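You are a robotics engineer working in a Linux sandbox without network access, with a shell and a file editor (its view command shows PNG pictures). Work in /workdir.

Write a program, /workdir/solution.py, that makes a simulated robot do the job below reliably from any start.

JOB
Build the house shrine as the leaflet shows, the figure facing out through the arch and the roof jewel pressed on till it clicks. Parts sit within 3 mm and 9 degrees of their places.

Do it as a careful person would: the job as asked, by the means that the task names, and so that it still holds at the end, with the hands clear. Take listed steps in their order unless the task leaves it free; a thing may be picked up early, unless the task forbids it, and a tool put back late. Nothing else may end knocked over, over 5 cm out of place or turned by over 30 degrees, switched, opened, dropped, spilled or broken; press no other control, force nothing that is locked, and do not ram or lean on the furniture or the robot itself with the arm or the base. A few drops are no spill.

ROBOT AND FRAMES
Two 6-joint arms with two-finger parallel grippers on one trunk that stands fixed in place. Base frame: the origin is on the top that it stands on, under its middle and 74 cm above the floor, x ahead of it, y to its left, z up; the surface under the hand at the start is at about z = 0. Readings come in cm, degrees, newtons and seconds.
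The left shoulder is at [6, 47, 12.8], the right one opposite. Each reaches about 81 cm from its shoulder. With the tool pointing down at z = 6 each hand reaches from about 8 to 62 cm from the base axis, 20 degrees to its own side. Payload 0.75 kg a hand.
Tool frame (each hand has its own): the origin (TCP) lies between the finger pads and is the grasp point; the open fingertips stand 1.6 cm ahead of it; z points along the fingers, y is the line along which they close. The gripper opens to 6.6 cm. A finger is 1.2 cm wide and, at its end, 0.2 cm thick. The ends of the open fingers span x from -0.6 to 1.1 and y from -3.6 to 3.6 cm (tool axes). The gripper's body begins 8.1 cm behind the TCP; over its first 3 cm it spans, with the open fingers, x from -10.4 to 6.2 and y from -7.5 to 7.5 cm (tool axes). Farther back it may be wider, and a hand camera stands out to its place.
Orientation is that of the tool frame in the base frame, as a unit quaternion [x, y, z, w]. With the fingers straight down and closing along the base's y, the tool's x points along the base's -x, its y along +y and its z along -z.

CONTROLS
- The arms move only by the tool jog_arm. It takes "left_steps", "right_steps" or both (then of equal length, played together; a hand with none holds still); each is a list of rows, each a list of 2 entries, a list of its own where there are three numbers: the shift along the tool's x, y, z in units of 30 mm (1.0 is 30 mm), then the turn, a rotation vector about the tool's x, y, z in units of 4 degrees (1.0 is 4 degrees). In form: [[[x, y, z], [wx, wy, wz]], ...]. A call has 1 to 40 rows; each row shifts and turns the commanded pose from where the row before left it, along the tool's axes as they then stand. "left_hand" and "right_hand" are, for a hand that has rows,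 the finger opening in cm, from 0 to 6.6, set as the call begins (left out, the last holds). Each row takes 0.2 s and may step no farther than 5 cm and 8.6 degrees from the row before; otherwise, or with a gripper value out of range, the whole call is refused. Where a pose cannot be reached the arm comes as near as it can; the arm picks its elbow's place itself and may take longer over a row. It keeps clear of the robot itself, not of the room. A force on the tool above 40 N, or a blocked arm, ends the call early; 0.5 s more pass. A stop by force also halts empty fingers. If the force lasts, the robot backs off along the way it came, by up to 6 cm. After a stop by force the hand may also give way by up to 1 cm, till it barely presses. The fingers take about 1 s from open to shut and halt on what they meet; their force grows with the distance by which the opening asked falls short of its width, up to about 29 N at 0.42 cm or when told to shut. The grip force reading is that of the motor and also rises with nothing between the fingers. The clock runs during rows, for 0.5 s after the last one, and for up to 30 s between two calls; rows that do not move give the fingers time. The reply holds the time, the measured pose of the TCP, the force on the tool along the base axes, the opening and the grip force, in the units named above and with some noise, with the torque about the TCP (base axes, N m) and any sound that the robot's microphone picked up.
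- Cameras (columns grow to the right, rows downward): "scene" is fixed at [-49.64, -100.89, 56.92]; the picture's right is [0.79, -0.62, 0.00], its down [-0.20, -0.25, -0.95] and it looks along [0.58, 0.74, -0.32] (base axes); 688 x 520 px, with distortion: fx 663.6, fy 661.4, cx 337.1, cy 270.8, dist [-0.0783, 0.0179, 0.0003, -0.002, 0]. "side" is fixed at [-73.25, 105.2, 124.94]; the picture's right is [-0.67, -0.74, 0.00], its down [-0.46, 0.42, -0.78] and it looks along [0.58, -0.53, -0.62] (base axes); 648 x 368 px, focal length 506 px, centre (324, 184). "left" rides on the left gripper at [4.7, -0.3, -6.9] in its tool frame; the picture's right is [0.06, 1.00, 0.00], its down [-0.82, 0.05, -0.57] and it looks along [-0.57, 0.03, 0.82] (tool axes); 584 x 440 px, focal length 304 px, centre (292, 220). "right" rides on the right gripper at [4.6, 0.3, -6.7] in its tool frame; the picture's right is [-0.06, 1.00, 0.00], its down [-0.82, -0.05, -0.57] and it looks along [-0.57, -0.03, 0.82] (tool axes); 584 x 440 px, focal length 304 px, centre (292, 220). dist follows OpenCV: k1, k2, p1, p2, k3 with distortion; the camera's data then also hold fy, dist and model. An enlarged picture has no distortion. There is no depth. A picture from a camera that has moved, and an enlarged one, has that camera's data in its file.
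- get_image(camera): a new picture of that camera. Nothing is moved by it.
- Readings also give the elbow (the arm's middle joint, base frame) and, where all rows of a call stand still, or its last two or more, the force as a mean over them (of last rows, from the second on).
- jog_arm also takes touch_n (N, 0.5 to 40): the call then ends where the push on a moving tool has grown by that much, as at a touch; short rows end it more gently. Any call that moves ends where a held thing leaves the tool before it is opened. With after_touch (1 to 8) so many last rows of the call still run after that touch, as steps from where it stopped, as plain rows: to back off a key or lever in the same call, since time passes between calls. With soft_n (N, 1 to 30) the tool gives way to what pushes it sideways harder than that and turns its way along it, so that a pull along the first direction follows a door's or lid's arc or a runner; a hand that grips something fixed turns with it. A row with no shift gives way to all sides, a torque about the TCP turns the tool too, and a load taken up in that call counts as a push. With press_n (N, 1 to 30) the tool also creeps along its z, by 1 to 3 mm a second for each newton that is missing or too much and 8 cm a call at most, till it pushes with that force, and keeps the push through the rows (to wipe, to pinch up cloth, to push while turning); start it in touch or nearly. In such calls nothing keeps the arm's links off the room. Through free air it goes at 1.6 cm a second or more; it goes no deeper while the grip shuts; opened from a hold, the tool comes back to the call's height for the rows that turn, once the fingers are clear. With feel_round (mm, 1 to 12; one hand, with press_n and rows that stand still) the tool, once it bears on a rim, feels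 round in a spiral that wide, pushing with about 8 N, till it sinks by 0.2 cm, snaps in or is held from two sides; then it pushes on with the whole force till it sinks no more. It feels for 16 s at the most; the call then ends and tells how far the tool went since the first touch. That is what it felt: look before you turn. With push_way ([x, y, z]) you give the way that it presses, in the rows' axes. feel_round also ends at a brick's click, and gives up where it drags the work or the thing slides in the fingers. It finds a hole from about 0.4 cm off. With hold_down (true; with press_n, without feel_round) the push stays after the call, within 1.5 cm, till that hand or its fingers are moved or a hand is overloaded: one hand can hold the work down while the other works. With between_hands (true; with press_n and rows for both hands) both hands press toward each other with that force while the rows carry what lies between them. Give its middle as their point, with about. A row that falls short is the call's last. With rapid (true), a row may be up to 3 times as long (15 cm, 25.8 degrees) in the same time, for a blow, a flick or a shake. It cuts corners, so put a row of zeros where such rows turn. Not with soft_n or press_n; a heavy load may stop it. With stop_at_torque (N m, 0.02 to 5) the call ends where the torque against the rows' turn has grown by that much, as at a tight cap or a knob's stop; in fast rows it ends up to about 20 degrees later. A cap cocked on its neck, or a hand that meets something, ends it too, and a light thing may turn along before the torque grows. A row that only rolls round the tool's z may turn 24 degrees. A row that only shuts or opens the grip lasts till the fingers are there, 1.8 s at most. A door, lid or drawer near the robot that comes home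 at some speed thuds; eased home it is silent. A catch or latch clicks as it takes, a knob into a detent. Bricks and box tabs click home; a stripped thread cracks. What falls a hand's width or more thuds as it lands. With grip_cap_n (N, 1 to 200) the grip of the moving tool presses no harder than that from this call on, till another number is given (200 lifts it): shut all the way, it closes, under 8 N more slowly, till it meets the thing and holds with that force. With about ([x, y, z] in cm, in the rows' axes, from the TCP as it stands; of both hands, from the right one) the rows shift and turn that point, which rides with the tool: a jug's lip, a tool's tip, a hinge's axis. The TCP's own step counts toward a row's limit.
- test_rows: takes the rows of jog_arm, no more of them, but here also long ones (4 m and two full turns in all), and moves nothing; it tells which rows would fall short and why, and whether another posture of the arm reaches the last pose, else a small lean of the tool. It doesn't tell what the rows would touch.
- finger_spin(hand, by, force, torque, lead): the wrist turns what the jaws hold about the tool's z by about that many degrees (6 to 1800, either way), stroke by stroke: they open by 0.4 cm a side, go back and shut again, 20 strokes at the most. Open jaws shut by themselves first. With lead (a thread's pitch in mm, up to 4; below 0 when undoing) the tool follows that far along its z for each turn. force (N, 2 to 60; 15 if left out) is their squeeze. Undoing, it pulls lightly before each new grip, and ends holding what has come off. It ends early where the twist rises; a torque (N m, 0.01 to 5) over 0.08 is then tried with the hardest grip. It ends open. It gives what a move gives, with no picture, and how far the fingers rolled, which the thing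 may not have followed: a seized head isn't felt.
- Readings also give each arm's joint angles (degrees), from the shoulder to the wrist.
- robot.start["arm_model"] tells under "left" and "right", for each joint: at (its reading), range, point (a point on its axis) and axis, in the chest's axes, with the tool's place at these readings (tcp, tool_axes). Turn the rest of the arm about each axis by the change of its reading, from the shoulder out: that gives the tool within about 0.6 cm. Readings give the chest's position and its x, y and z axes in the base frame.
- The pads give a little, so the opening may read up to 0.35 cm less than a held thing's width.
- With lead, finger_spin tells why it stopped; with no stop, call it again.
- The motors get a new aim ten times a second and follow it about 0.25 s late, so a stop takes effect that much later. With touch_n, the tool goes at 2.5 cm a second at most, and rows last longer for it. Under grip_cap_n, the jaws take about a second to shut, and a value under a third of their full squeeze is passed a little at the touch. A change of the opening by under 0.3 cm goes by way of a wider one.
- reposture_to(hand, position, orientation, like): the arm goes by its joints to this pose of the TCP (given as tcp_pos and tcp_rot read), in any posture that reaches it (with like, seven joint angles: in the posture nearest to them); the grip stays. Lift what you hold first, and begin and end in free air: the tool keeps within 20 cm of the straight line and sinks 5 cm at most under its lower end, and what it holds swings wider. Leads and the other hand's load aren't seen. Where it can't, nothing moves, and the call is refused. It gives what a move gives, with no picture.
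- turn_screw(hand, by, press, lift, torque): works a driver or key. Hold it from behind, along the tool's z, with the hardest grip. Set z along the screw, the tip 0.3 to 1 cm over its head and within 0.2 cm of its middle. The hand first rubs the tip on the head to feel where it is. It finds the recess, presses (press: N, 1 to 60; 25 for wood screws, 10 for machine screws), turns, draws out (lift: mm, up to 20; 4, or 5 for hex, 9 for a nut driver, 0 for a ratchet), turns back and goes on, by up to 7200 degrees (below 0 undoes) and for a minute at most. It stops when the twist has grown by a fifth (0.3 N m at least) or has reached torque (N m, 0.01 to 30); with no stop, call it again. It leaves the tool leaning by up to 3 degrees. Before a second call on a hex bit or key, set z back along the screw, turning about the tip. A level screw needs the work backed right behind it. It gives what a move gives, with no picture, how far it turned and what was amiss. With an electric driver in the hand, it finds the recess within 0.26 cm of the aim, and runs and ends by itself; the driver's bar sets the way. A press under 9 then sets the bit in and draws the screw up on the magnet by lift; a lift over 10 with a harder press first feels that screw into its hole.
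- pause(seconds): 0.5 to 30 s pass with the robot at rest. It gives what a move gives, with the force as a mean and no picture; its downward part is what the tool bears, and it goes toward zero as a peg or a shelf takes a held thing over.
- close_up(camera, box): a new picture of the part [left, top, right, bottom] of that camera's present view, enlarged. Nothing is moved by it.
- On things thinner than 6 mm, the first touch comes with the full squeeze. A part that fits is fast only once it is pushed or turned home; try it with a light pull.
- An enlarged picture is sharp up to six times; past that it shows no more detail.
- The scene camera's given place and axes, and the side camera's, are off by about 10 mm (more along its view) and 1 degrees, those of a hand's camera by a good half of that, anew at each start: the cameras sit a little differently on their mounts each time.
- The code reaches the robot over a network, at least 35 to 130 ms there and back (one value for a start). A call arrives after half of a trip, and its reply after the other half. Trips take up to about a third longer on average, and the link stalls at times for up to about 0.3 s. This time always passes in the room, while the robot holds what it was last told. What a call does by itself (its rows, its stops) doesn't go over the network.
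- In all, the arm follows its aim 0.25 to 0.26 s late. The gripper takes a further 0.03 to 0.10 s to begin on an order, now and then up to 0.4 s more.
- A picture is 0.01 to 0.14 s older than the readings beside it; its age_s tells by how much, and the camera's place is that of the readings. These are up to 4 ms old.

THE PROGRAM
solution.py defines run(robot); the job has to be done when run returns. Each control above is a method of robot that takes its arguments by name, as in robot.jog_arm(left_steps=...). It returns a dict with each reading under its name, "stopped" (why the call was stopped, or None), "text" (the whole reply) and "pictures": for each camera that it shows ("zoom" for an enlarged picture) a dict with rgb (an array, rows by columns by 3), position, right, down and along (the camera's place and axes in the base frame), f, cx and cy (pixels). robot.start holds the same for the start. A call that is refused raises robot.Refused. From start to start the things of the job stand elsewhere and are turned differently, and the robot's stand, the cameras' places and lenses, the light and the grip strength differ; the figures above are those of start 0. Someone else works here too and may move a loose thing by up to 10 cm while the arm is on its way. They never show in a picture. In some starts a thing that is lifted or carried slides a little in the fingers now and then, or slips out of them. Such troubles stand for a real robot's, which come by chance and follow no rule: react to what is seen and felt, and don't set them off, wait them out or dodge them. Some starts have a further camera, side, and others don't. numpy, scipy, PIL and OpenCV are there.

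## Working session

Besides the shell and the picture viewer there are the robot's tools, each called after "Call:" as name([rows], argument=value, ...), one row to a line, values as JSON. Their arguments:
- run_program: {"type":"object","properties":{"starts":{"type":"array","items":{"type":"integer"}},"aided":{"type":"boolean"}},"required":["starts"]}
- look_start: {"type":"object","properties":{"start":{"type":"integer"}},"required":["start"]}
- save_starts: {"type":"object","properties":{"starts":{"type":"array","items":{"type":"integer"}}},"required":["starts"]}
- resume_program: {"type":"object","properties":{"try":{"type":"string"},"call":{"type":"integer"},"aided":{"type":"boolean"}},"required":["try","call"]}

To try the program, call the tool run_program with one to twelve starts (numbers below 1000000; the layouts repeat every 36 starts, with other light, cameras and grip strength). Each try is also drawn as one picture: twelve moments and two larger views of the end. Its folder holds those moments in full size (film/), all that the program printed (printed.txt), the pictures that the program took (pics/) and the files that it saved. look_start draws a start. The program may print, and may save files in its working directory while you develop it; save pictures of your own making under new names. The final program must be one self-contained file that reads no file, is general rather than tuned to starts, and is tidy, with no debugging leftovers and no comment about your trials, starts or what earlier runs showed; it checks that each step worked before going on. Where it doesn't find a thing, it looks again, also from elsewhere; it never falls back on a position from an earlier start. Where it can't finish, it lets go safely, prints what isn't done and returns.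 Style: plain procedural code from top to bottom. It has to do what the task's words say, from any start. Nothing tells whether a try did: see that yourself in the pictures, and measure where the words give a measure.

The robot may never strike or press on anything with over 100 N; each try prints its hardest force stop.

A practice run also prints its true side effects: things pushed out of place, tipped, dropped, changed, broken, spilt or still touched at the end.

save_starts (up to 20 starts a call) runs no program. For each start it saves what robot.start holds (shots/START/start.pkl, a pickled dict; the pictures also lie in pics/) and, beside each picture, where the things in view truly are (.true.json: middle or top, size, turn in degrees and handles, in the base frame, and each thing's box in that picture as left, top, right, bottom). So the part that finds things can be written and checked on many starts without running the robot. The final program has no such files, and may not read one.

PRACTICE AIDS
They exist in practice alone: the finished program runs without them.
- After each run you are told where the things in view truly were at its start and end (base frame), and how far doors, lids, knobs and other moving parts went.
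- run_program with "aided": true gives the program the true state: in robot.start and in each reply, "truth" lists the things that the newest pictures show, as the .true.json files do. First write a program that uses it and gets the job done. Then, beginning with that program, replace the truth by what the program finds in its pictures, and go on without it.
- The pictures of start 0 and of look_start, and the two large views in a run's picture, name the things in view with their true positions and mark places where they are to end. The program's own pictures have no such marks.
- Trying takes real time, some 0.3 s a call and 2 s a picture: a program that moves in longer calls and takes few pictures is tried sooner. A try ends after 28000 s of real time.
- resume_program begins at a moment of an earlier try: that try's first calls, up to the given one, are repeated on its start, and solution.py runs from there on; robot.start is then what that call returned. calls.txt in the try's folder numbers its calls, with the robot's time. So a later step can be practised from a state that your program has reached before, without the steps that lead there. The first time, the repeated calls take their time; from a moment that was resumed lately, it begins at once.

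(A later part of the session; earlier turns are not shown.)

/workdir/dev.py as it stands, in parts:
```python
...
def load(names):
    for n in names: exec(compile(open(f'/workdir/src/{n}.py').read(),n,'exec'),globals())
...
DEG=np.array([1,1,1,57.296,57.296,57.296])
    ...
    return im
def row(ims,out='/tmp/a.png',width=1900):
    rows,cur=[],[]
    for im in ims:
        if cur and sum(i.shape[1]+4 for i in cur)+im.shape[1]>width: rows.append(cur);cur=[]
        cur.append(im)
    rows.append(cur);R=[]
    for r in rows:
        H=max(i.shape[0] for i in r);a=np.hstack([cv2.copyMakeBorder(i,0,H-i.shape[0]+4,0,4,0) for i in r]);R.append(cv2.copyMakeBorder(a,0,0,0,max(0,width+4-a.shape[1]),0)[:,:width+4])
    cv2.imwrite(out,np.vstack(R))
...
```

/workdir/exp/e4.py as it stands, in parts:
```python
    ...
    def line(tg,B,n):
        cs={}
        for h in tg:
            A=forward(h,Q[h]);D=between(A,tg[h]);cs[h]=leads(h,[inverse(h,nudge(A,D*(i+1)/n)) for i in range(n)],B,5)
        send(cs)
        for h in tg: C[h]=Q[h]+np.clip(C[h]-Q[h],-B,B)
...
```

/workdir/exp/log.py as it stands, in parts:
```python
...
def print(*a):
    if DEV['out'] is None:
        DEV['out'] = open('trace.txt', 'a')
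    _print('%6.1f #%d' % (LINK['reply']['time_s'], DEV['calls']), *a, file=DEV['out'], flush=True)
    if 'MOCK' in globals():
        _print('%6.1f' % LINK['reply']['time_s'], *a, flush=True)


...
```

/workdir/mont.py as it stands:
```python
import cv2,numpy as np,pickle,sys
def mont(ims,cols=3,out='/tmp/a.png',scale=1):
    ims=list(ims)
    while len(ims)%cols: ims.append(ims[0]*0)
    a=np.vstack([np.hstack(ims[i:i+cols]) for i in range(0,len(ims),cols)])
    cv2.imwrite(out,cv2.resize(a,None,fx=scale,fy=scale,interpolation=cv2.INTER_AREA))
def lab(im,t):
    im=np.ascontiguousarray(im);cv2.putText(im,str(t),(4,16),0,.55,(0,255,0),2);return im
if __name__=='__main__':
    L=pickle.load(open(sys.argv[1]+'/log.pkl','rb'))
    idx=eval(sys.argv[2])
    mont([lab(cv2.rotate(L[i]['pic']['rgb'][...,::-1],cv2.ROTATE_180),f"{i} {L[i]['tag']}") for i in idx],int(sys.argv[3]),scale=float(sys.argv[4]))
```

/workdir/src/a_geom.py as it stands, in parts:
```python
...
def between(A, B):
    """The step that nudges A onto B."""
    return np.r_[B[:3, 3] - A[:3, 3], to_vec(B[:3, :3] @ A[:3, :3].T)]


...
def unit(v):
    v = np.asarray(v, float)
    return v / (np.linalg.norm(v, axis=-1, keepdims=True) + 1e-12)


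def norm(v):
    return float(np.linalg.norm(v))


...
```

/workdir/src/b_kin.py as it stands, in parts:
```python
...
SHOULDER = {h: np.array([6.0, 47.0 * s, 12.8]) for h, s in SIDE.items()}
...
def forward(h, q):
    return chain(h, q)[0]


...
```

```bash
cd /workdir; cat > t.py <<'E'
from dev import *
T=[];
for s in (0,1,3,4):
    L=pickle.load(open(f'runs/020_start{s}/L.pkl','rb'))
    for t in L['trials']: t['s']=s;t['log']=L['log'];T.append(t)
def rt(t,m):
    r=unit((t['goal'][:3,3]-SHOULDER[t['h']])*(1,1,0));return np.array([m[:3]@r,m[:3]@np.cross((0,0,1),r),m[2]])*10
print('arrive z',np.percentile([t['arrive'][2] for t in T],[0,10,50,90,100]))
print('poised z',np.percentile([t['poised'][1][2] for t in T if t['variant']],[0,10,50,90,100]),np.bincount([t['poised'][0] for t in T if t['variant']]))
for v in range(3):
    R=[(t,r) for t in T if t['variant']==v for r in t['runs']]
    print('variant',v,'cycles',np.mean([r[0] for t,r in R]),np.percentile([r[0] for t,r in R],[50,90,100]))
    for k in (1,2,3):
        E=np.array([rt(t,r[k]) for t,r in R]);lat=np.hypot(E[:,0],E[:,1]);ang=[norm(r[k][3:5]) for t,r in R]
        print('  ',k,'mean',E.mean(0),'sd',E.std(0),'lat',np.percentile(lat,[50,90,100]),'z',np.percentile(E[:,2],[0,10,90,100]),'ang',np.percentile(ang,[50,90,100]))
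    D=np.array([rt(t,r[2])-rt(t,r[1]) for t,r in R]);print('   drift',D.mean(0),D.std(0))
    for p in range(9):
        D=np.array([rt(t,r[2])-rt(t,r[1]) for t,r in R if t['pose']==p]);print('      pose',p,D.mean(0),D.std(0),[r[0] for t,r in R if t['pose']==p])
E
python t.py
```

```text
arrive z [-3.45 -0.52  0.27  1.33  1.88]
poised z [-0.53 -0.15  0.13  0.68  1.32] [18 23 17  6  4  4]
variant 0 cycles 6.138888888888889 [ 6.  10.9 13. ]
   1 mean [ 0.01  0.07 -0.18] sd [0.28 0.26 1.  ] lat [0.35 0.52 0.82] z [-2.1  -1.4   1.33  2.06] ang [0.38 0.67 0.99]
   2 mean [-0.13  0.13 -0.94] sd [0.59 0.42 1.39] lat [0.62 1.07 1.77] z [-4.8  -2.51  0.97  2.17] ang [0.36 0.68 1.09]
   3 mean [-0.5   0.16 -2.26] sd [0.87 0.69 3.07] lat [0.89 1.79 3.42] z [-11.11  -5.61   1.46   5.08] ang [0.44 0.92 1.17]
   drift [-0.15  0.07 -0.77] [0.56 0.4  1.19]
      pose 0 [ 0.01  0.22 -0.79] [0.37 0.3  0.91] [3, 6, 5, 7, 6, 9, 2, 5]
      pose 1 [-0.19 -0.35 -1.46] [0.57 0.14 0.85] [7, 3, 3, 8, 9, 7, 4, 6]
      pose 2 [-0.02 -0.4  -1.54] [0.94 0.3  1.45] [3, 5, 12, 4, 1, 3, 10, 10]
      pose 3 [-0.03  0.08  0.36] [0.43 0.19 1.21] [9, 2, 6, 13, 10, 7, 11, 3]
      pose 4 [ 0.03  0.24 -0.68] [0.36 0.35 0.76] [7, 6, 5, 3, 7, 7, 13, 8]
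      pose 5 [-0.54 -0.18 -1.1 ] [0.47 0.39 1.1 ] [7, 2, 12, 8, 11, 11, 4, 10]
      pose 6 [ 0.01  0.33 -1.27] [0.67 0.28 0.71] [8, 8, 7, 5, 5, 8, 9, 2]
      pose 7 [-0.27  0.39  0.07] [0.27 0.33 1.01] [5, 5, 5, 4, 5, 5, 1, 1]
      pose 8 [-0.33  0.25 -0.49] [0.29 0.2  0.84] [11, 3, 2, 9, 3, 2, 5, 4]
variant 1 cycles 6.597222222222222 [ 6. 12. 12.]
   1 mean [0.06 0.03 0.16] sd [0.29 0.27 0.86] lat [0.27 0.64 1.36] z [-1.45 -0.97  1.09  3.79] ang [0.48 1.61 6.95]
   2 mean [0.01 0.14 0.06] sd [0.66 0.67 1.31] lat [0.63 1.46 3.02] z [-3.84 -1.73  1.7   2.97] ang [0.35 1.91 7.49]
   3 mean [-0.17  0.21 -0.35] sd [0.79 0.88 1.44] lat [0.96 1.96 2.7 ] z [-3.68 -2.53  1.47  2.19] ang [0.6  2.89 8.01]
   drift [-0.05  0.11 -0.1 ] [0.64 0.67 1.38]
      pose 0 [0.13 0.37 0.01] [0.69 0.42 0.98] [4, 8, 8, 12, 6, 5, 12, 2]
      pose 1 [0.03 0.41 0.05] [0.69 1.01 1.12] [7, 6, 12, 9, 4, 10, 11, 12]
      pose 2 [-0.1  -0.73  0.47] [0.83 0.44 1.77] [5, 3, 12, 4, 9, 12, 4, 4]
      pose 3 [0.08 0.09 0.78] [0.33 0.1  0.33] [2, 6, 7, 5, 6, 3, 6, 5]
      pose 4 [-0.04 -0.19 -0.55] [0.91 0.29 1.94] [9, 2, 10, 5, 5, 2, 3, 8]
      pose 5 [ 0.07  0.5  -0.56] [0.57 0.99 1.55] [3, 11, 4, 2, 10, 12, 7, 12]
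      pose 6 [-0.03  0.35 -0.75] [0.68 0.37 1.21] [5, 5, 4, 4, 11, 4, 2, 12]
      pose 7 [-0.38  0.    0.1 ] [0.27 0.24 1.29] [3, 6, 1, 1, 7, 11, 6, 10]
      pose 8 [-0.26  0.16 -0.41] [0.28 0.43 0.57] [8, 12, 2, 6, 9, 10, 4, 6]
variant 2 cycles 6.708333333333333 [ 6. 12. 12.]
   1 mean [ 0.01  0.05 -0.3 ] sd [0.34 0.39 0.89] lat [0.3  0.85 1.86] z [-3.21 -1.16  0.73  1.35] ang [ 0.52  1.77 10.59]
   2 mean [0.   0.07 0.05] sd [0.57 0.54 1.3 ] lat [0.61 1.24 1.78] z [-3.61 -1.6   1.89  2.85] ang [ 0.48  1.94 10.91]
   3 mean [-0.11  0.18 -0.35] sd [0.62 0.79 1.56] lat [0.76 1.57 2.61] z [-4.97 -2.35  1.44  2.32] ang [ 0.98  2.95 11.38]
   drift [-0.01  0.02  0.35] [0.65 0.67 1.69]
      pose 0 [0.06 0.29 0.1 ] [0.57 0.41 1.21] [3, 1, 3, 3, 3, 7, 4, 7]
      pose 1 [-0.08 -0.07  0.83] [0.69 0.87 1.56] [12, 9, 5, 11, 11, 8, 12, 10]
      pose 2 [ 0.5  -0.82  1.3 ] [0.43 0.74 2.34] [12, 12, 11, 12, 4, 5, 12, 10]
      pose 3 [-0.16  0.23  0.56] [0.5  0.31 0.93] [3, 4, 5, 3, 4, 6, 12, 3]
      pose 4 [ 0.15 -0.35  0.17] [1.06 0.6  2.82] [6, 2, 9, 7, 11, 3, 12, 4]
      pose 5 [-0.01  0.16 -0.46] [0.65 0.21 0.47] [1, 6, 5, 4, 12, 12, 10, 12]
      pose 6 [-0.14  0.55 -0.19] [0.42 0.66 1.63] [6, 12, 3, 9, 2, 11, 5, 7]
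      pose 7 [-0.25 -0.01  0.97] [0.41 0.26 1.02] [3, 12, 2, 3, 8, 10, 6, 2]
      pose 8 [-0.2   0.17 -0.18] [0.49 0.56 0.87] [7, 3, 3, 10, 6, 4, 4, 2]
```

```bash
cd /workdir; cat > t.py <<'E'
from dev import *
L=pickle.load(open(f'runs/020_start1/L.pkl','rb'));G=L['log']
for t in [t for t in L['trials'] if (t['pose'],t['variant']) in ((5,0),(5,1),(0,1),(3,0))]:
    print('pose',t['pose'],'variant',t['variant'],np.round(G[t['first']]['q']))
    n=t['poised'][0]+sum(r[0]+2 for r in t['runs'])
    for g in G[t['first']:t['first']+n]:
        c=g['commands'][-1]
        print(len(g['commands']),'dcmd',c-g['start'],'dq',g['q']-g['before'],'q-c',g['q']-c)
E
python t.py | cut -c1-170
```

```text
pose 5 variant 0 [67. 26. 71.  2. 71. -6.]
5 dcmd [-0.03 -0.1   3.9  -0.08 -4.09 -0.27] dq [-0.13 -0.4   3.99  0.04 -3.94 -0.61] q-c [-0.21  0.3   0.44  0.26 -0.1  -0.23]
5 dcmd [ 0.24 -0.03 -2.11 -0.19  1.56  0.33] dq [ 0.38 -0.21 -1.63 -0.47  1.23  0.46] q-c [-0.07  0.12  0.92 -0.02 -0.43 -0.09]
5 dcmd [ 0.01 -0.   -0.11  0.   -0.01  0.03] dq [-0.03 -0.17 -0.59 -0.01  0.09  0.08] q-c [-0.11 -0.05  0.44 -0.02 -0.33 -0.04]
5 dcmd [ 0.02  0.    0.36  0.   -0.18 -0.02] dq [-0.11 -0.04  0.37  0.33 -0.08 -0.27] q-c [-0.24 -0.09  0.45  0.3  -0.24 -0.29]
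5 dcmd [ 0.03  0.    0.21 -0.08 -0.17  0.06] dq [ 0.22 -0.05  0.29 -0.39 -0.34  0.39] q-c [-0.05 -0.13  0.53 -0.01 -0.42  0.04]
5 dcmd [-0.02 -0.    0.11  0.01 -0.03 -0.06] dq [-0.15 -0.1  -0.03  0.19  0.19 -0.12] q-c [-0.18 -0.23  0.39  0.17 -0.2  -0.01]
5 dcmd [ 0.03  0.    0.21 -0.03 -0.21 -0.04] dq [ 0.18 -0.01 -0.06 -0.46  0.05  0.11] q-c [-0.03 -0.25  0.12 -0.25  0.06  0.14]
5 dcmd [-0.    0.    0.25  0.09 -0.24 -0.02] dq [-0.07 -0.02  0.34  0.38 -0.4  -0.07] q-c [-0.1  -0.27  0.21  0.04 -0.11  0.09]
5 dcmd [-0.01  0.    0.1  -0.02 -0.05 -0.05] dq [-0.04 -0.03  0.88  0.04 -0.59 -0.07] q-c [-0.13 -0.3   1.    0.1  -0.64  0.07]
5 dcmd [-0.   -0.   -0.3  -0.02  0.21 -0.02] dq [-0.07 -0.03 -1.21 -0.05  0.89 -0.28] q-c [-0.19 -0.32  0.09  0.08  0.04 -0.18]
5 dcmd [ 0.03  0.    0.31  0.   -0.25  0.11] dq [ 0.25 -0.09  0.56 -0.22 -0.52  0.28] q-c [ 0.02 -0.41  0.34 -0.15 -0.23 -0.01]
5 dcmd [-0.06  0.    0.11  0.05 -0.06  0.02] dq [-0.12  0.    0.12 -0.06  0.03  0.31] q-c [-0.04 -0.41  0.36 -0.26 -0.15  0.28]
4 dcmd [ 0.    0.08  0.63  0.01 -0.72 -0.03] dq [-0.   -0.    0.37  0.09 -0.67 -0.04] q-c [-0.04 -0.49  0.09 -0.18 -0.11  0.27]
10 dcmd [ 0.    0.25  1.52  0.02 -1.77 -0.06] dq [-0.06 -0.06  1.34  0.05 -1.71 -0.09] q-c [-0.1  -0.8  -0.1  -0.15 -0.04  0.24]
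5 dcmd [-0.26 -0.3  -1.27  0.16  1.9  -0.22] dq [-0.21 -0.03 -0.6   0.23  1.36 -0.42] q-c [-0.05 -0.53  0.58 -0.08 -0.58  0.04]
5 dcmd [ 0.18 -0.01 -0.83 -0.03  0.71  0.14] dq [ 0.08 -0.04 -0.93  0.14  0.75 -0.08] q-c [-0.15 -0.57  0.48  0.09 -0.54 -0.18]
5 dcmd [ 0.06  0.    0.12 -0.08 -0.08  0.14] dq [ 0.13  0.06  0.19 -0.1  -0.09  0.31] q-c [-0.07 -0.51  0.55  0.07 -0.56 -0.01]
5 dcmd [-0.01  0.   -0.06 -0.05  0.04 -0.03] dq [-0.03  0.03 -0.55 -0.2   0.38 -0.14] q-c [-0.09 -0.48  0.06 -0.08 -0.22 -0.11]
5 dcmd [ 0.03  0.    0.18  0.02 -0.12  0.06] dq [-0.01 -0.07  0.29  0.19 -0.33  0.1 ] q-c [-0.13 -0.56  0.17  0.09 -0.43 -0.06]
5 dcmd [ 0.01  0.    0.1  -0.04 -0.01 -0.02] dq [ 0.2   0.01  0.03 -0.32  0.23  0.44] q-c [ 0.06 -0.55  0.1  -0.19 -0.19  0.39]
5 dcmd [-0.04  0.    0.07  0.03 -0.12 -0.17] dq [-0.14 -0.04  0.31  0.17 -0.58 -0.51] q-c [-0.04 -0.59  0.34 -0.05 -0.66  0.05]
5 dcmd [-0.    0.   -0.04  0.01  0.14  0.04] dq [-0.15 -0.04 -0.06  0.3   0.35 -0.05] q-c [-0.18 -0.63  0.32  0.24 -0.45 -0.04]
4 dcmd [ 0.    0.08  0.63  0.01 -0.72 -0.03] dq [ 0.03  0.08  0.21 -0.06 -0.39  0.03] q-c [-0.16 -0.63 -0.1   0.17 -0.12  0.01]
10 dcmd [ 0.    0.25  1.52  0.02 -1.77 -0.06] dq [-0.03 -0.11  1.66  0.04 -1.97 -0.01] q-c [-0.18 -0.99  0.04  0.19 -0.33  0.07]
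pose 5 variant 1 [67. 25. 71.  2. 71. -6.]
4 dcmd [-0.19  0.1   3.52  0.39 -3.76 -0.33] dq [ 0.11  0.    3.08  0.19 -3.47  0.05] q-c [ 0.14  0.5  -0.08 -0.12  0.04  0.26]
5 dcmd [ 0.04  0.   -0.43 -0.08  0.32 -0.01] dq [ 0.07 -0.04 -0.6  -0.03  0.14 -0.16] q-c [ 0.18  0.46 -0.26 -0.06 -0.13  0.1 ]
5 dcmd [-0.03 -0.04  0.26 -0.04  0.02  0.11] dq [ 0.01 -0.04  0.15 -0.05  0.3   0.19] q-c [ 0.22  0.46 -0.36 -0.07  0.15  0.18]
5 dcmd [-0.02 -0.04  0.16 -0.   -0.2  -0.02] dq [-0.18 -0.06  0.35  0.25 -0.41 -0.15] q-c [ 0.06  0.44 -0.17  0.17 -0.06  0.05]
4 dcmd [ 0.   -0.06  0.88  0.01 -0.95 -0.03] dq [-0.03 -0.08  0.98  0.08 -0.8  -0.08] q-c [ 0.03  0.42 -0.07  0.25  0.09 -0.  ]
10 dcmd [ 0.   -0.08  2.11  0.03 -2.34 -0.09] dq [ 0.03 -0.11  1.96 -0.08 -2.47  0.06] q-c [ 0.06  0.39 -0.22  0.13 -0.05  0.14]
5 dcmd [ 0.37 -0.11 -2.41  0.09  2.63  0.02] dq [ 0.3  -0.02 -2.29 -0.06  2.57  0.16] q-c [-0.01  0.48 -0.1  -0.02 -0.1   0.28]
5 dcmd [-0.17 -0.02 -0.32 -0.18  0.38 -0.03] dq [-0.12 -0.07 -0.04 -0.27  0.11  0.2 ] q-c [ 0.04  0.43  0.18 -0.12 -0.37  0.51]
4 dcmd [ 0.   -0.07  0.9   0.01 -0.97 -0.04] dq [-0.02 -0.03  0.52  0.06 -0.63 -0.14] q-c [ 0.02  0.47 -0.2  -0.06 -0.03  0.41]
10 dcmd [ 0.   -0.03  2.02  0.03 -2.26 -0.08] dq [-0.03 -0.11  1.62  0.13 -1.83 -0.19] q-c [-0.01  0.39 -0.61  0.03  0.41  0.3 ]
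pose 0 variant 1 [  65.   12.   89.   -0.   81. -133.]
2 dcmd [-0.42  1.47 -2.47  0.65  2.23 -0.49] dq [-0.51  1.39 -1.33  0.54  1.41 -0.63] q-c [ 0.07 -0.68  0.97 -0.26 -0.57 -0.02]
4 dcmd [-0.03 -1.18  5.26  0.05 -6.   -0.13] dq [-0.1   0.01  4.23  0.04 -5.32 -0.08] q-c [ 0.    0.51 -0.06 -0.27  0.11  0.03]
5 dcmd [ 0.18  0.01 -0.47  0.07  0.27  0.22] dq [ 0.26 -0.03 -0.99 -0.06  0.7   0.27] q-c [ 0.08  0.47 -0.59 -0.4   0.55  0.09]
5 dcmd [-0.06 -0.03  0.47  0.1  -0.4  -0.04] dq [-0.21 -0.03  0.52  0.26 -0.45 -0.28] q-c [-0.07  0.47 -0.54 -0.24  0.5  -0.15]
5 dcmd [ 0.07 -0.03  0.1  -0.06 -0.09  0.11] dq [ 0.14 -0.01  0.42 -0.07 -0.32  0.16] q-c [ 0.    0.49 -0.21 -0.24  0.27 -0.11]
5 dcmd [-0.   -0.01 -0.15 -0.03  0.11  0.03] dq [-0.16  0.02 -0.17  0.07  0.05 -0.18] q-c [-0.15  0.52 -0.24 -0.14  0.22 -0.32]
5 dcmd [ 0.08  0.02 -0.12 -0.06  0.14  0.12] dq [ 0.26 -0.07  0.22 -0.33 -0.09  0.34] q-c [ 0.03  0.43  0.11 -0.4  -0.01 -0.09]
5 dcmd [-0.05 -0.07 -0.04  0.1  -0.02 -0.05] dq [-0.19  0.07 -0.47  0.39  0.25 -0.17] q-c [-0.1   0.57 -0.32 -0.11  0.25 -0.22]
5 dcmd [ 0.04  0.07 -0.06 -0.1   0.13  0.04] dq [ 0.1   0.02  0.02 -0.23  0.09  0.16] q-c [-0.04  0.52 -0.25 -0.24  0.22 -0.1 ]
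4 dcmd [ 0.    0.02  0.77 -0.   -0.98  0.  ] dq [ 0.   -0.02  1.08 -0.07 -1.38  0.02] q-c [-0.04  0.48  0.06 -0.31 -0.17 -0.08]
10 dcmd [ 0.   -0.02  2.03 -0.   -2.63  0.  ] dq [-0.2  -0.03  2.02  0.17 -2.43 -0.25] q-c [-0.24  0.47  0.05 -0.14  0.02 -0.33]
5 dcmd [-0.24 -0.03 -2.43 -0.41  3.38 -0.43] dq [-0.06 -0.05 -2.56 -0.27  3.4  -0.57] q-c [-0.06  0.45 -0.08 -0.    0.05 -0.47]
5 dcmd [ 0.24 -0.05 -0.28  0.2   0.16  0.72] dq [ 0.25 -0.02 -0.39  0.3   0.19  1.21] q-c [-0.06  0.48 -0.19  0.1   0.08  0.02]
5 dcmd [-0.01 -0.02  0.07 -0.07 -0.01 -0.37] dq [-0.05 -0.03  0.16 -0.03  0.12 -0.49] q-c [-0.1   0.47 -0.09  0.14  0.21 -0.1 ]
5 dcmd [ 0.02 -0.03  0.02 -0.03 -0.12  0.  ] dq [ 0.18  0.06 -0.13 -0.43  0.06  0.29] q-c [ 0.06  0.56 -0.24 -0.26  0.4   0.18]
5 dcmd [-0.07  0.06 -0.1   0.18  0.03 -0.14] dq [-0.28 -0.08  0.29  0.46 -0.46 -0.87] q-c [-0.15  0.42  0.15  0.02 -0.1  -0.54]
5 dcmd [ 0.07 -0.08  0.01 -0.05 -0.01  0.29] dq [ 0.27 -0.09 -0.33 -0.23  0.13  0.92] q-c [ 0.05  0.41 -0.19 -0.16  0.04  0.08]
5 dcmd [-0.07 -0.09  0.26  0.07 -0.16 -0.17] dq [-0.21  0.08  0.56  0.26 -0.19 -0.28] q-c [-0.09  0.58  0.11  0.04  0.01 -0.03]
5 dcmd [ 0.04  0.08 -0.31 -0.07  0.25 -0.03] dq [-0.08 -0.03 -0.35 -0.06  0.06 -0.42] q-c [-0.2   0.47  0.08  0.04 -0.18 -0.42]
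5 dcmd [ 0.08 -0.03  0.04 -0.03  0.02  0.18] dq [ 0.1  -0.    0.   -0.13  0.19  0.13] q-c [-0.18  0.5   0.04 -0.06 -0.01 -0.47]
5 dcmd [ 0.03 -0.   -0.01  0.03 -0.02  0.11] dq [-0.06 -0.01  0.02  0.03  0.15  0.29] q-c [-0.27  0.49  0.07 -0.06  0.16 -0.29]
5 dcmd [ 0.06 -0.01  0.01  0.02 -0.13 -0.03] dq [ 0.01 -0.07  0.06  0.13 -0.18  0.08] q-c [-0.32  0.43  0.11  0.05  0.11 -0.17]
5 dcmd [ 0.05 -0.07  0.11 -0.05 -0.18 -0.07] dq [ 0.34  0.07 -0.04 -0.3  -0.22 -0.05] q-c [-0.03  0.57 -0.04 -0.19  0.07 -0.15]
4 dcmd [-0.12  0.07  0.67  0.1  -0.81 -0.05] dq [-0.12 -0.03  0.77  0.07 -0.84 -0.13] q-c [-0.03  0.47  0.06 -0.22  0.04 -0.23]
10 dcmd [ 0.   -0.03  2.04  0.   -2.65  0.  ] dq [-0.29 -0.04  2.17  0.24 -2.67 -0.36] q-c [-0.32  0.46  0.19  0.01  0.02 -0.59]
pose 3 variant 0 [64.  2. 81. -8. 90. 48.]
4 dcmd [-0.33 -1.17  5.39  0.08 -4.45  0.74] dq [ 0.03 -1.06  5.21 -0.17 -4.24  0.58] q-c [ 0.26  0.71 -0.09 -0.21 -0.04 -0.07]
5 dcmd [-0.06 -0.01 -0.79 -0.02  0.76 -0.2 ] dq [-0.1  -0.09 -0.84 -0.11  0.69 -0.22] q-c [ 0.22  0.63 -0.14 -0.3  -0.12 -0.09]
5 dcmd [ 0.04 -0.    0.12  0.06 -0.02  0.03] dq [-0.11 -0.01  0.2   0.51 -0.12  0.07] q-c [ 0.07  0.62 -0.07  0.15 -0.22 -0.05]
5 dcmd [ 0.01 -0.   -0.02 -0.12  0.03 -0.07] dq [ 0.26 -0.09 -0.17 -0.63  0.16  0.18] q-c [ 0.32  0.53 -0.22 -0.36 -0.09  0.2 ]
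5 dcmd [-0.02  0.    0.13  0.06 -0.1  -0.07] dq [-0.29 -0.03  0.2   0.52 -0.3  -0.33] q-c [ 0.05  0.5  -0.16  0.09 -0.29 -0.07]
5 dcmd [ 0.03 -0.    0.05 -0.07  0.03  0.02] dq [ 0.36 -0.1   0.21 -0.52  0.02  0.32] q-c [ 0.37  0.4   0.01 -0.35 -0.3   0.24]
4 dcmd [ 0.   -0.1   0.9   0.   -0.79  0.11] dq [ 0.03  0.02  1.1  -0.04 -0.85  0.17] q-c [ 0.4   0.52  0.21 -0.39 -0.36  0.3 ]
10 dcmd [ 0.   -0.21  2.18 -0.01 -1.95  0.27] dq [ 0.01 -0.04  1.83 -0.01 -1.78  0.26] q-c [ 0.41  0.69 -0.14 -0.39 -0.19  0.29]
5 dcmd [-0.    0.33 -2.57  0.09  2.02 -0.08] dq [-0.37 -0.1  -2.07  0.56  1.75 -0.61] q-c [ 0.04  0.27  0.36  0.07 -0.46 -0.24]
5 dcmd [ 0.05 -0.   -0.69 -0.16  0.64 -0.05] dq [ 0.37 -0.08 -0.85 -0.55  0.9   0.2 ] q-c [ 0.36  0.19  0.2  -0.31 -0.19  0.01]
5 dcmd [-0.1   0.    0.21  0.11 -0.26 -0.06] dq [-0.39 -0.05  0.27  0.5  -0.52 -0.3 ] q-c [ 0.06  0.14  0.26  0.08 -0.45 -0.23]
5 dcmd [ 0.04  0.    0.02 -0.06  0.05  0.03] dq [ 0.19  0.01  0.03 -0.18  0.01  0.18] q-c [ 0.21  0.15  0.27 -0.05 -0.49 -0.08]
5 dcmd [-0.02  0.    0.   -0.02  0.06 -0.03] dq [-0.1  -0.05 -0.32  0.07  0.27 -0.03] q-c [ 0.13  0.1  -0.06  0.04 -0.28 -0.08]
5 dcmd [ 0.02  0.    0.19 -0.03 -0.1  -0.02] dq [ 0.08 -0.01  0.36 -0.3  -0.12  0.09] q-c [ 0.19  0.09  0.11 -0.23 -0.3   0.04]
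5 dcmd [ 0.03  0.    0.02  0.06 -0.05 -0.03] dq [ 0.22 -0.01 -0.33  0.    0.53  0.16] q-c [ 0.38  0.08 -0.25 -0.29  0.27  0.22]
5 dcmd [-0.07  0.    0.19  0.04 -0.31 -0.09] dq [-0.1  -0.1   0.55  0.03 -0.89 -0.25] q-c [ 0.35 -0.02  0.11 -0.3  -0.31  0.06]
5 dcmd [-0.03  0.   -0.01  0.04  0.07  0.03] dq [-0.23 -0.03  0.04  0.19 -0.06 -0.09] q-c [ 0.16 -0.06  0.16 -0.15 -0.43 -0.05]
5 dcmd [ 0.04  0.   -0.02 -0.    0.07  0.04] dq [ 0.2   0.06 -0.1  -0.19  0.09  0.16] q-c [ 0.31  0.    0.08 -0.35 -0.42  0.07]
5 dcmd [-0.01  0.   -0.    0.04  0.07 -0.01] dq [-0.13 -0.03 -0.42  0.21  0.56 -0.17] q-c [ 0.19 -0.03 -0.34 -0.18  0.07 -0.09]
5 dcmd [ 0.01  0.    0.22 -0.01 -0.22  0.04] dq [ 0.06 -0.08  0.65  0.15 -0.58  0.15] q-c [ 0.25 -0.11  0.09 -0.02 -0.28  0.03]
5 dcmd [-0.04  0.   -0.05 -0.07  0.01 -0.04] dq [ 0.02  0.02 -0.51 -0.35  0.38 -0.06] q-c [ 0.3  -0.1  -0.36 -0.3   0.09  0.  ]
4 dcmd [ 0.   -0.1   0.9   0.   -0.79  0.11] dq [-0.04  0.11  0.91  0.07 -0.71 -0.03] q-c [ 0.27  0.12 -0.35 -0.23  0.17 -0.13]
10 dcmd [ 0.   -0.21  2.18 -0.01 -1.95  0.27] dq [-0.   -0.09  2.33  0.02 -2.05  0.3 ] q-c [ 0.27  0.24 -0.2  -0.21  0.07 -0.11]
```

```bash
cd /workdir; cat > t.py <<'E'
from dev import *
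im=np.full((1200,1800,3),255,np.uint8);n=0
for s in (1,3):
  L=pickle.load(open(f'runs/020_start{s}/L.pkl','rb'));G=L['log']
  for t in L['trials']:
    k=t['poised'][0]+sum(r[0]+2 for r in t['runs']);g=[x for x in G[t['first']:t['first']+k] if len(x['commands'])==5 and abs((x['commands'][-1]-x['start'])[2])<1]
    if len(g)<13 or n>=12: continue
    h=t['h'];C=np.array([between(t['goal'],forward(h,x['commands'][-1]))*DEG for x in g]);M=np.array([between(t['goal'],forward(h,x['q']))*DEG for x in g])
    C-=C.mean(0);M-=M.mean(0)
    for a in range(6):
        ox,oy=(n%2)*900+a*150+75,(n//2)*200+100;sc=300 if a<3 else 100
        cv2.rectangle(im,(ox-75,oy-100),(ox+75,oy+100),(200,200,200));cv2.line(im,(ox-70,oy+70),(ox+70,oy-70),(200,200,255))
        for c,m in zip(C[:,a],M[:,a]): cv2.circle(im,(int(ox+c*sc),int(oy-m*sc)),2,(0,0,0),-1)
    cv2.putText(im,'%d/%d'%(t['pose'],t['variant']),((n%2)*900,(n//2)*200+15),0,.5,(255,0,0));n+=1
cv2.imwrite('/tmp/a.png',im)
E
python t.py
```

```text
(no output)
```

View /tmp/a.png

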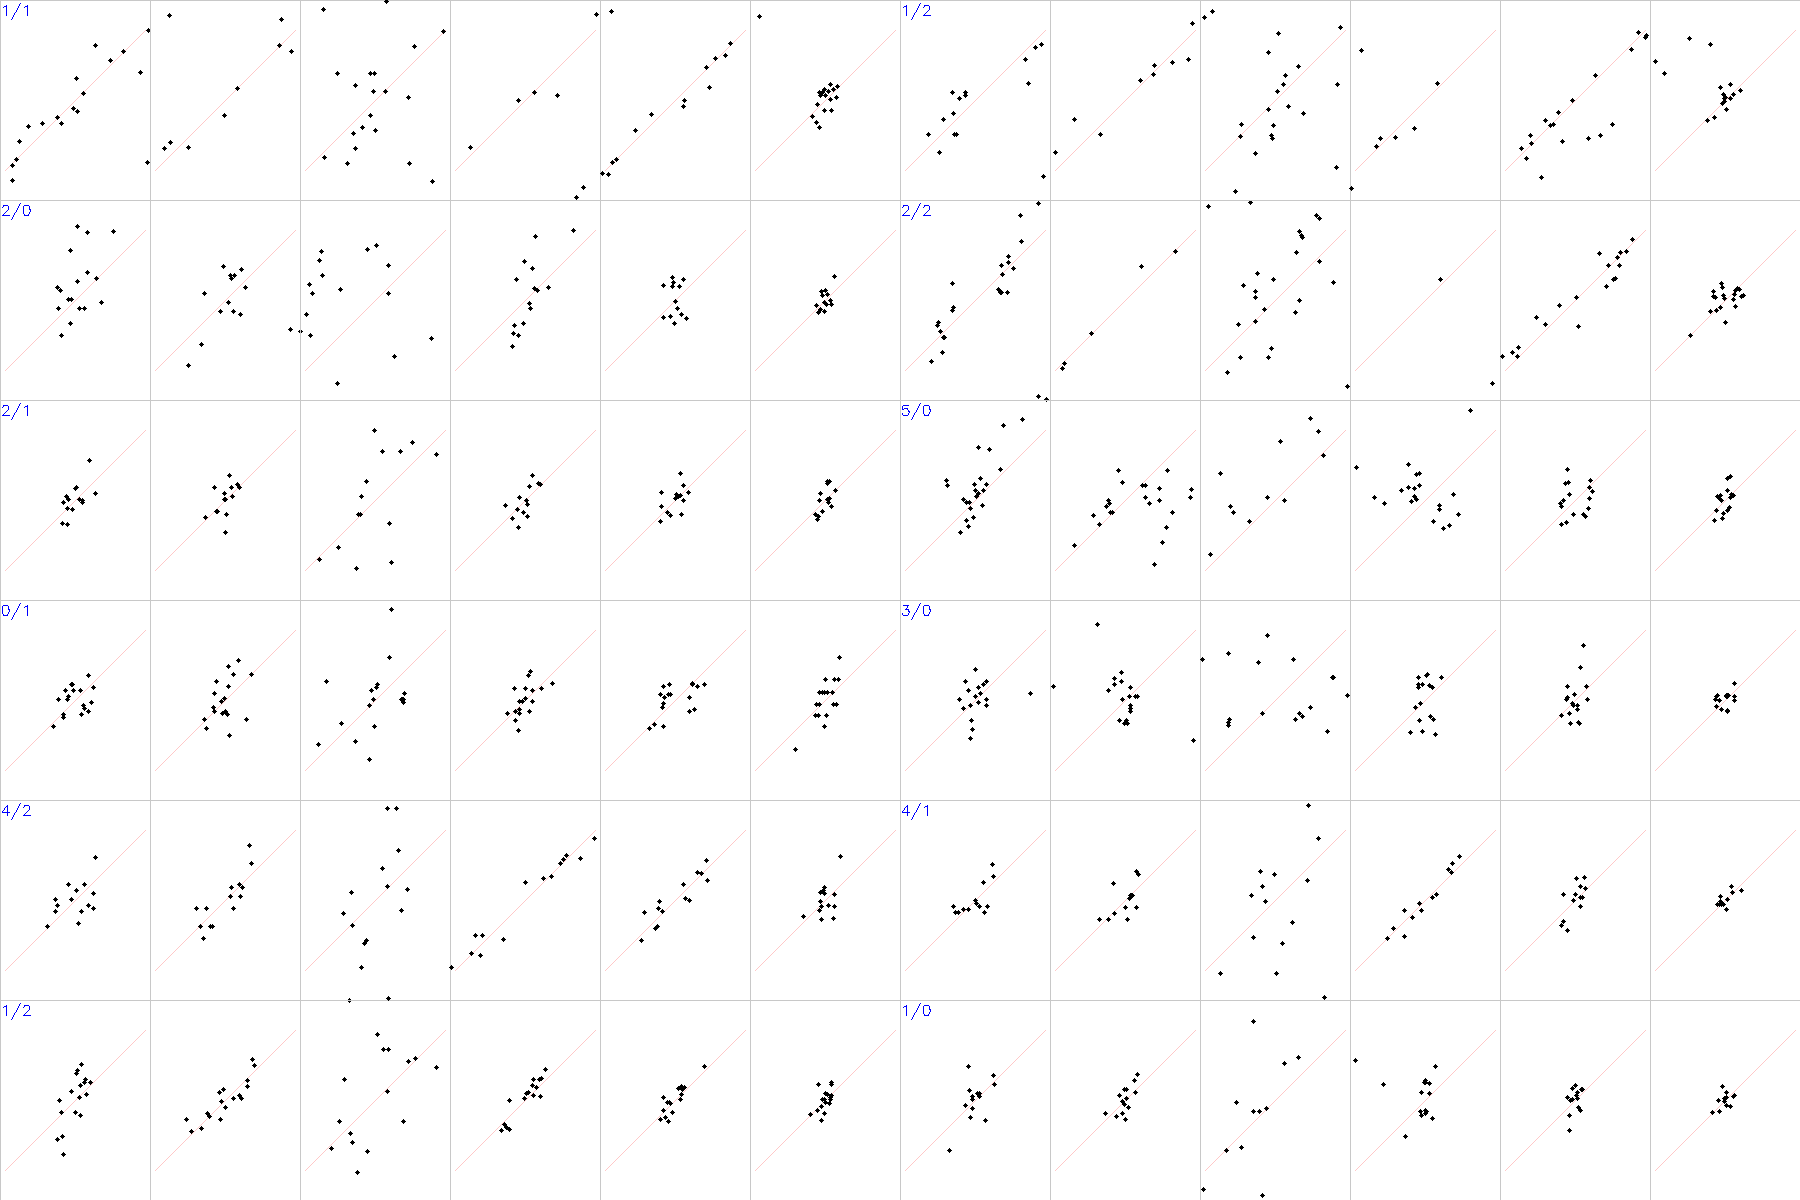

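```bash
cd /workdir && ls && wc -l src/*.py
```

```text
__pycache__
build.sh
dev.py
exp
layouts
layouts.py
mock.py
mont.py
pics
runs
shots
show.py
solution.py
src
src_old
start0
t.py
t2.py
tools_truth.py
  131 src/a_geom.py
   68 src/b_kin.py
  285 src/c_vision.py
   88 src/d_models.py
  136 src/e_arm.py
  203 src/f_plan.py
  215 src/g_find.py
  102 src/h_learn.py
  195 src/i_grip.py
  197 src/j_handle.py
  163 src/k_build.py
   12 src/l_main.py
 1795 total
```

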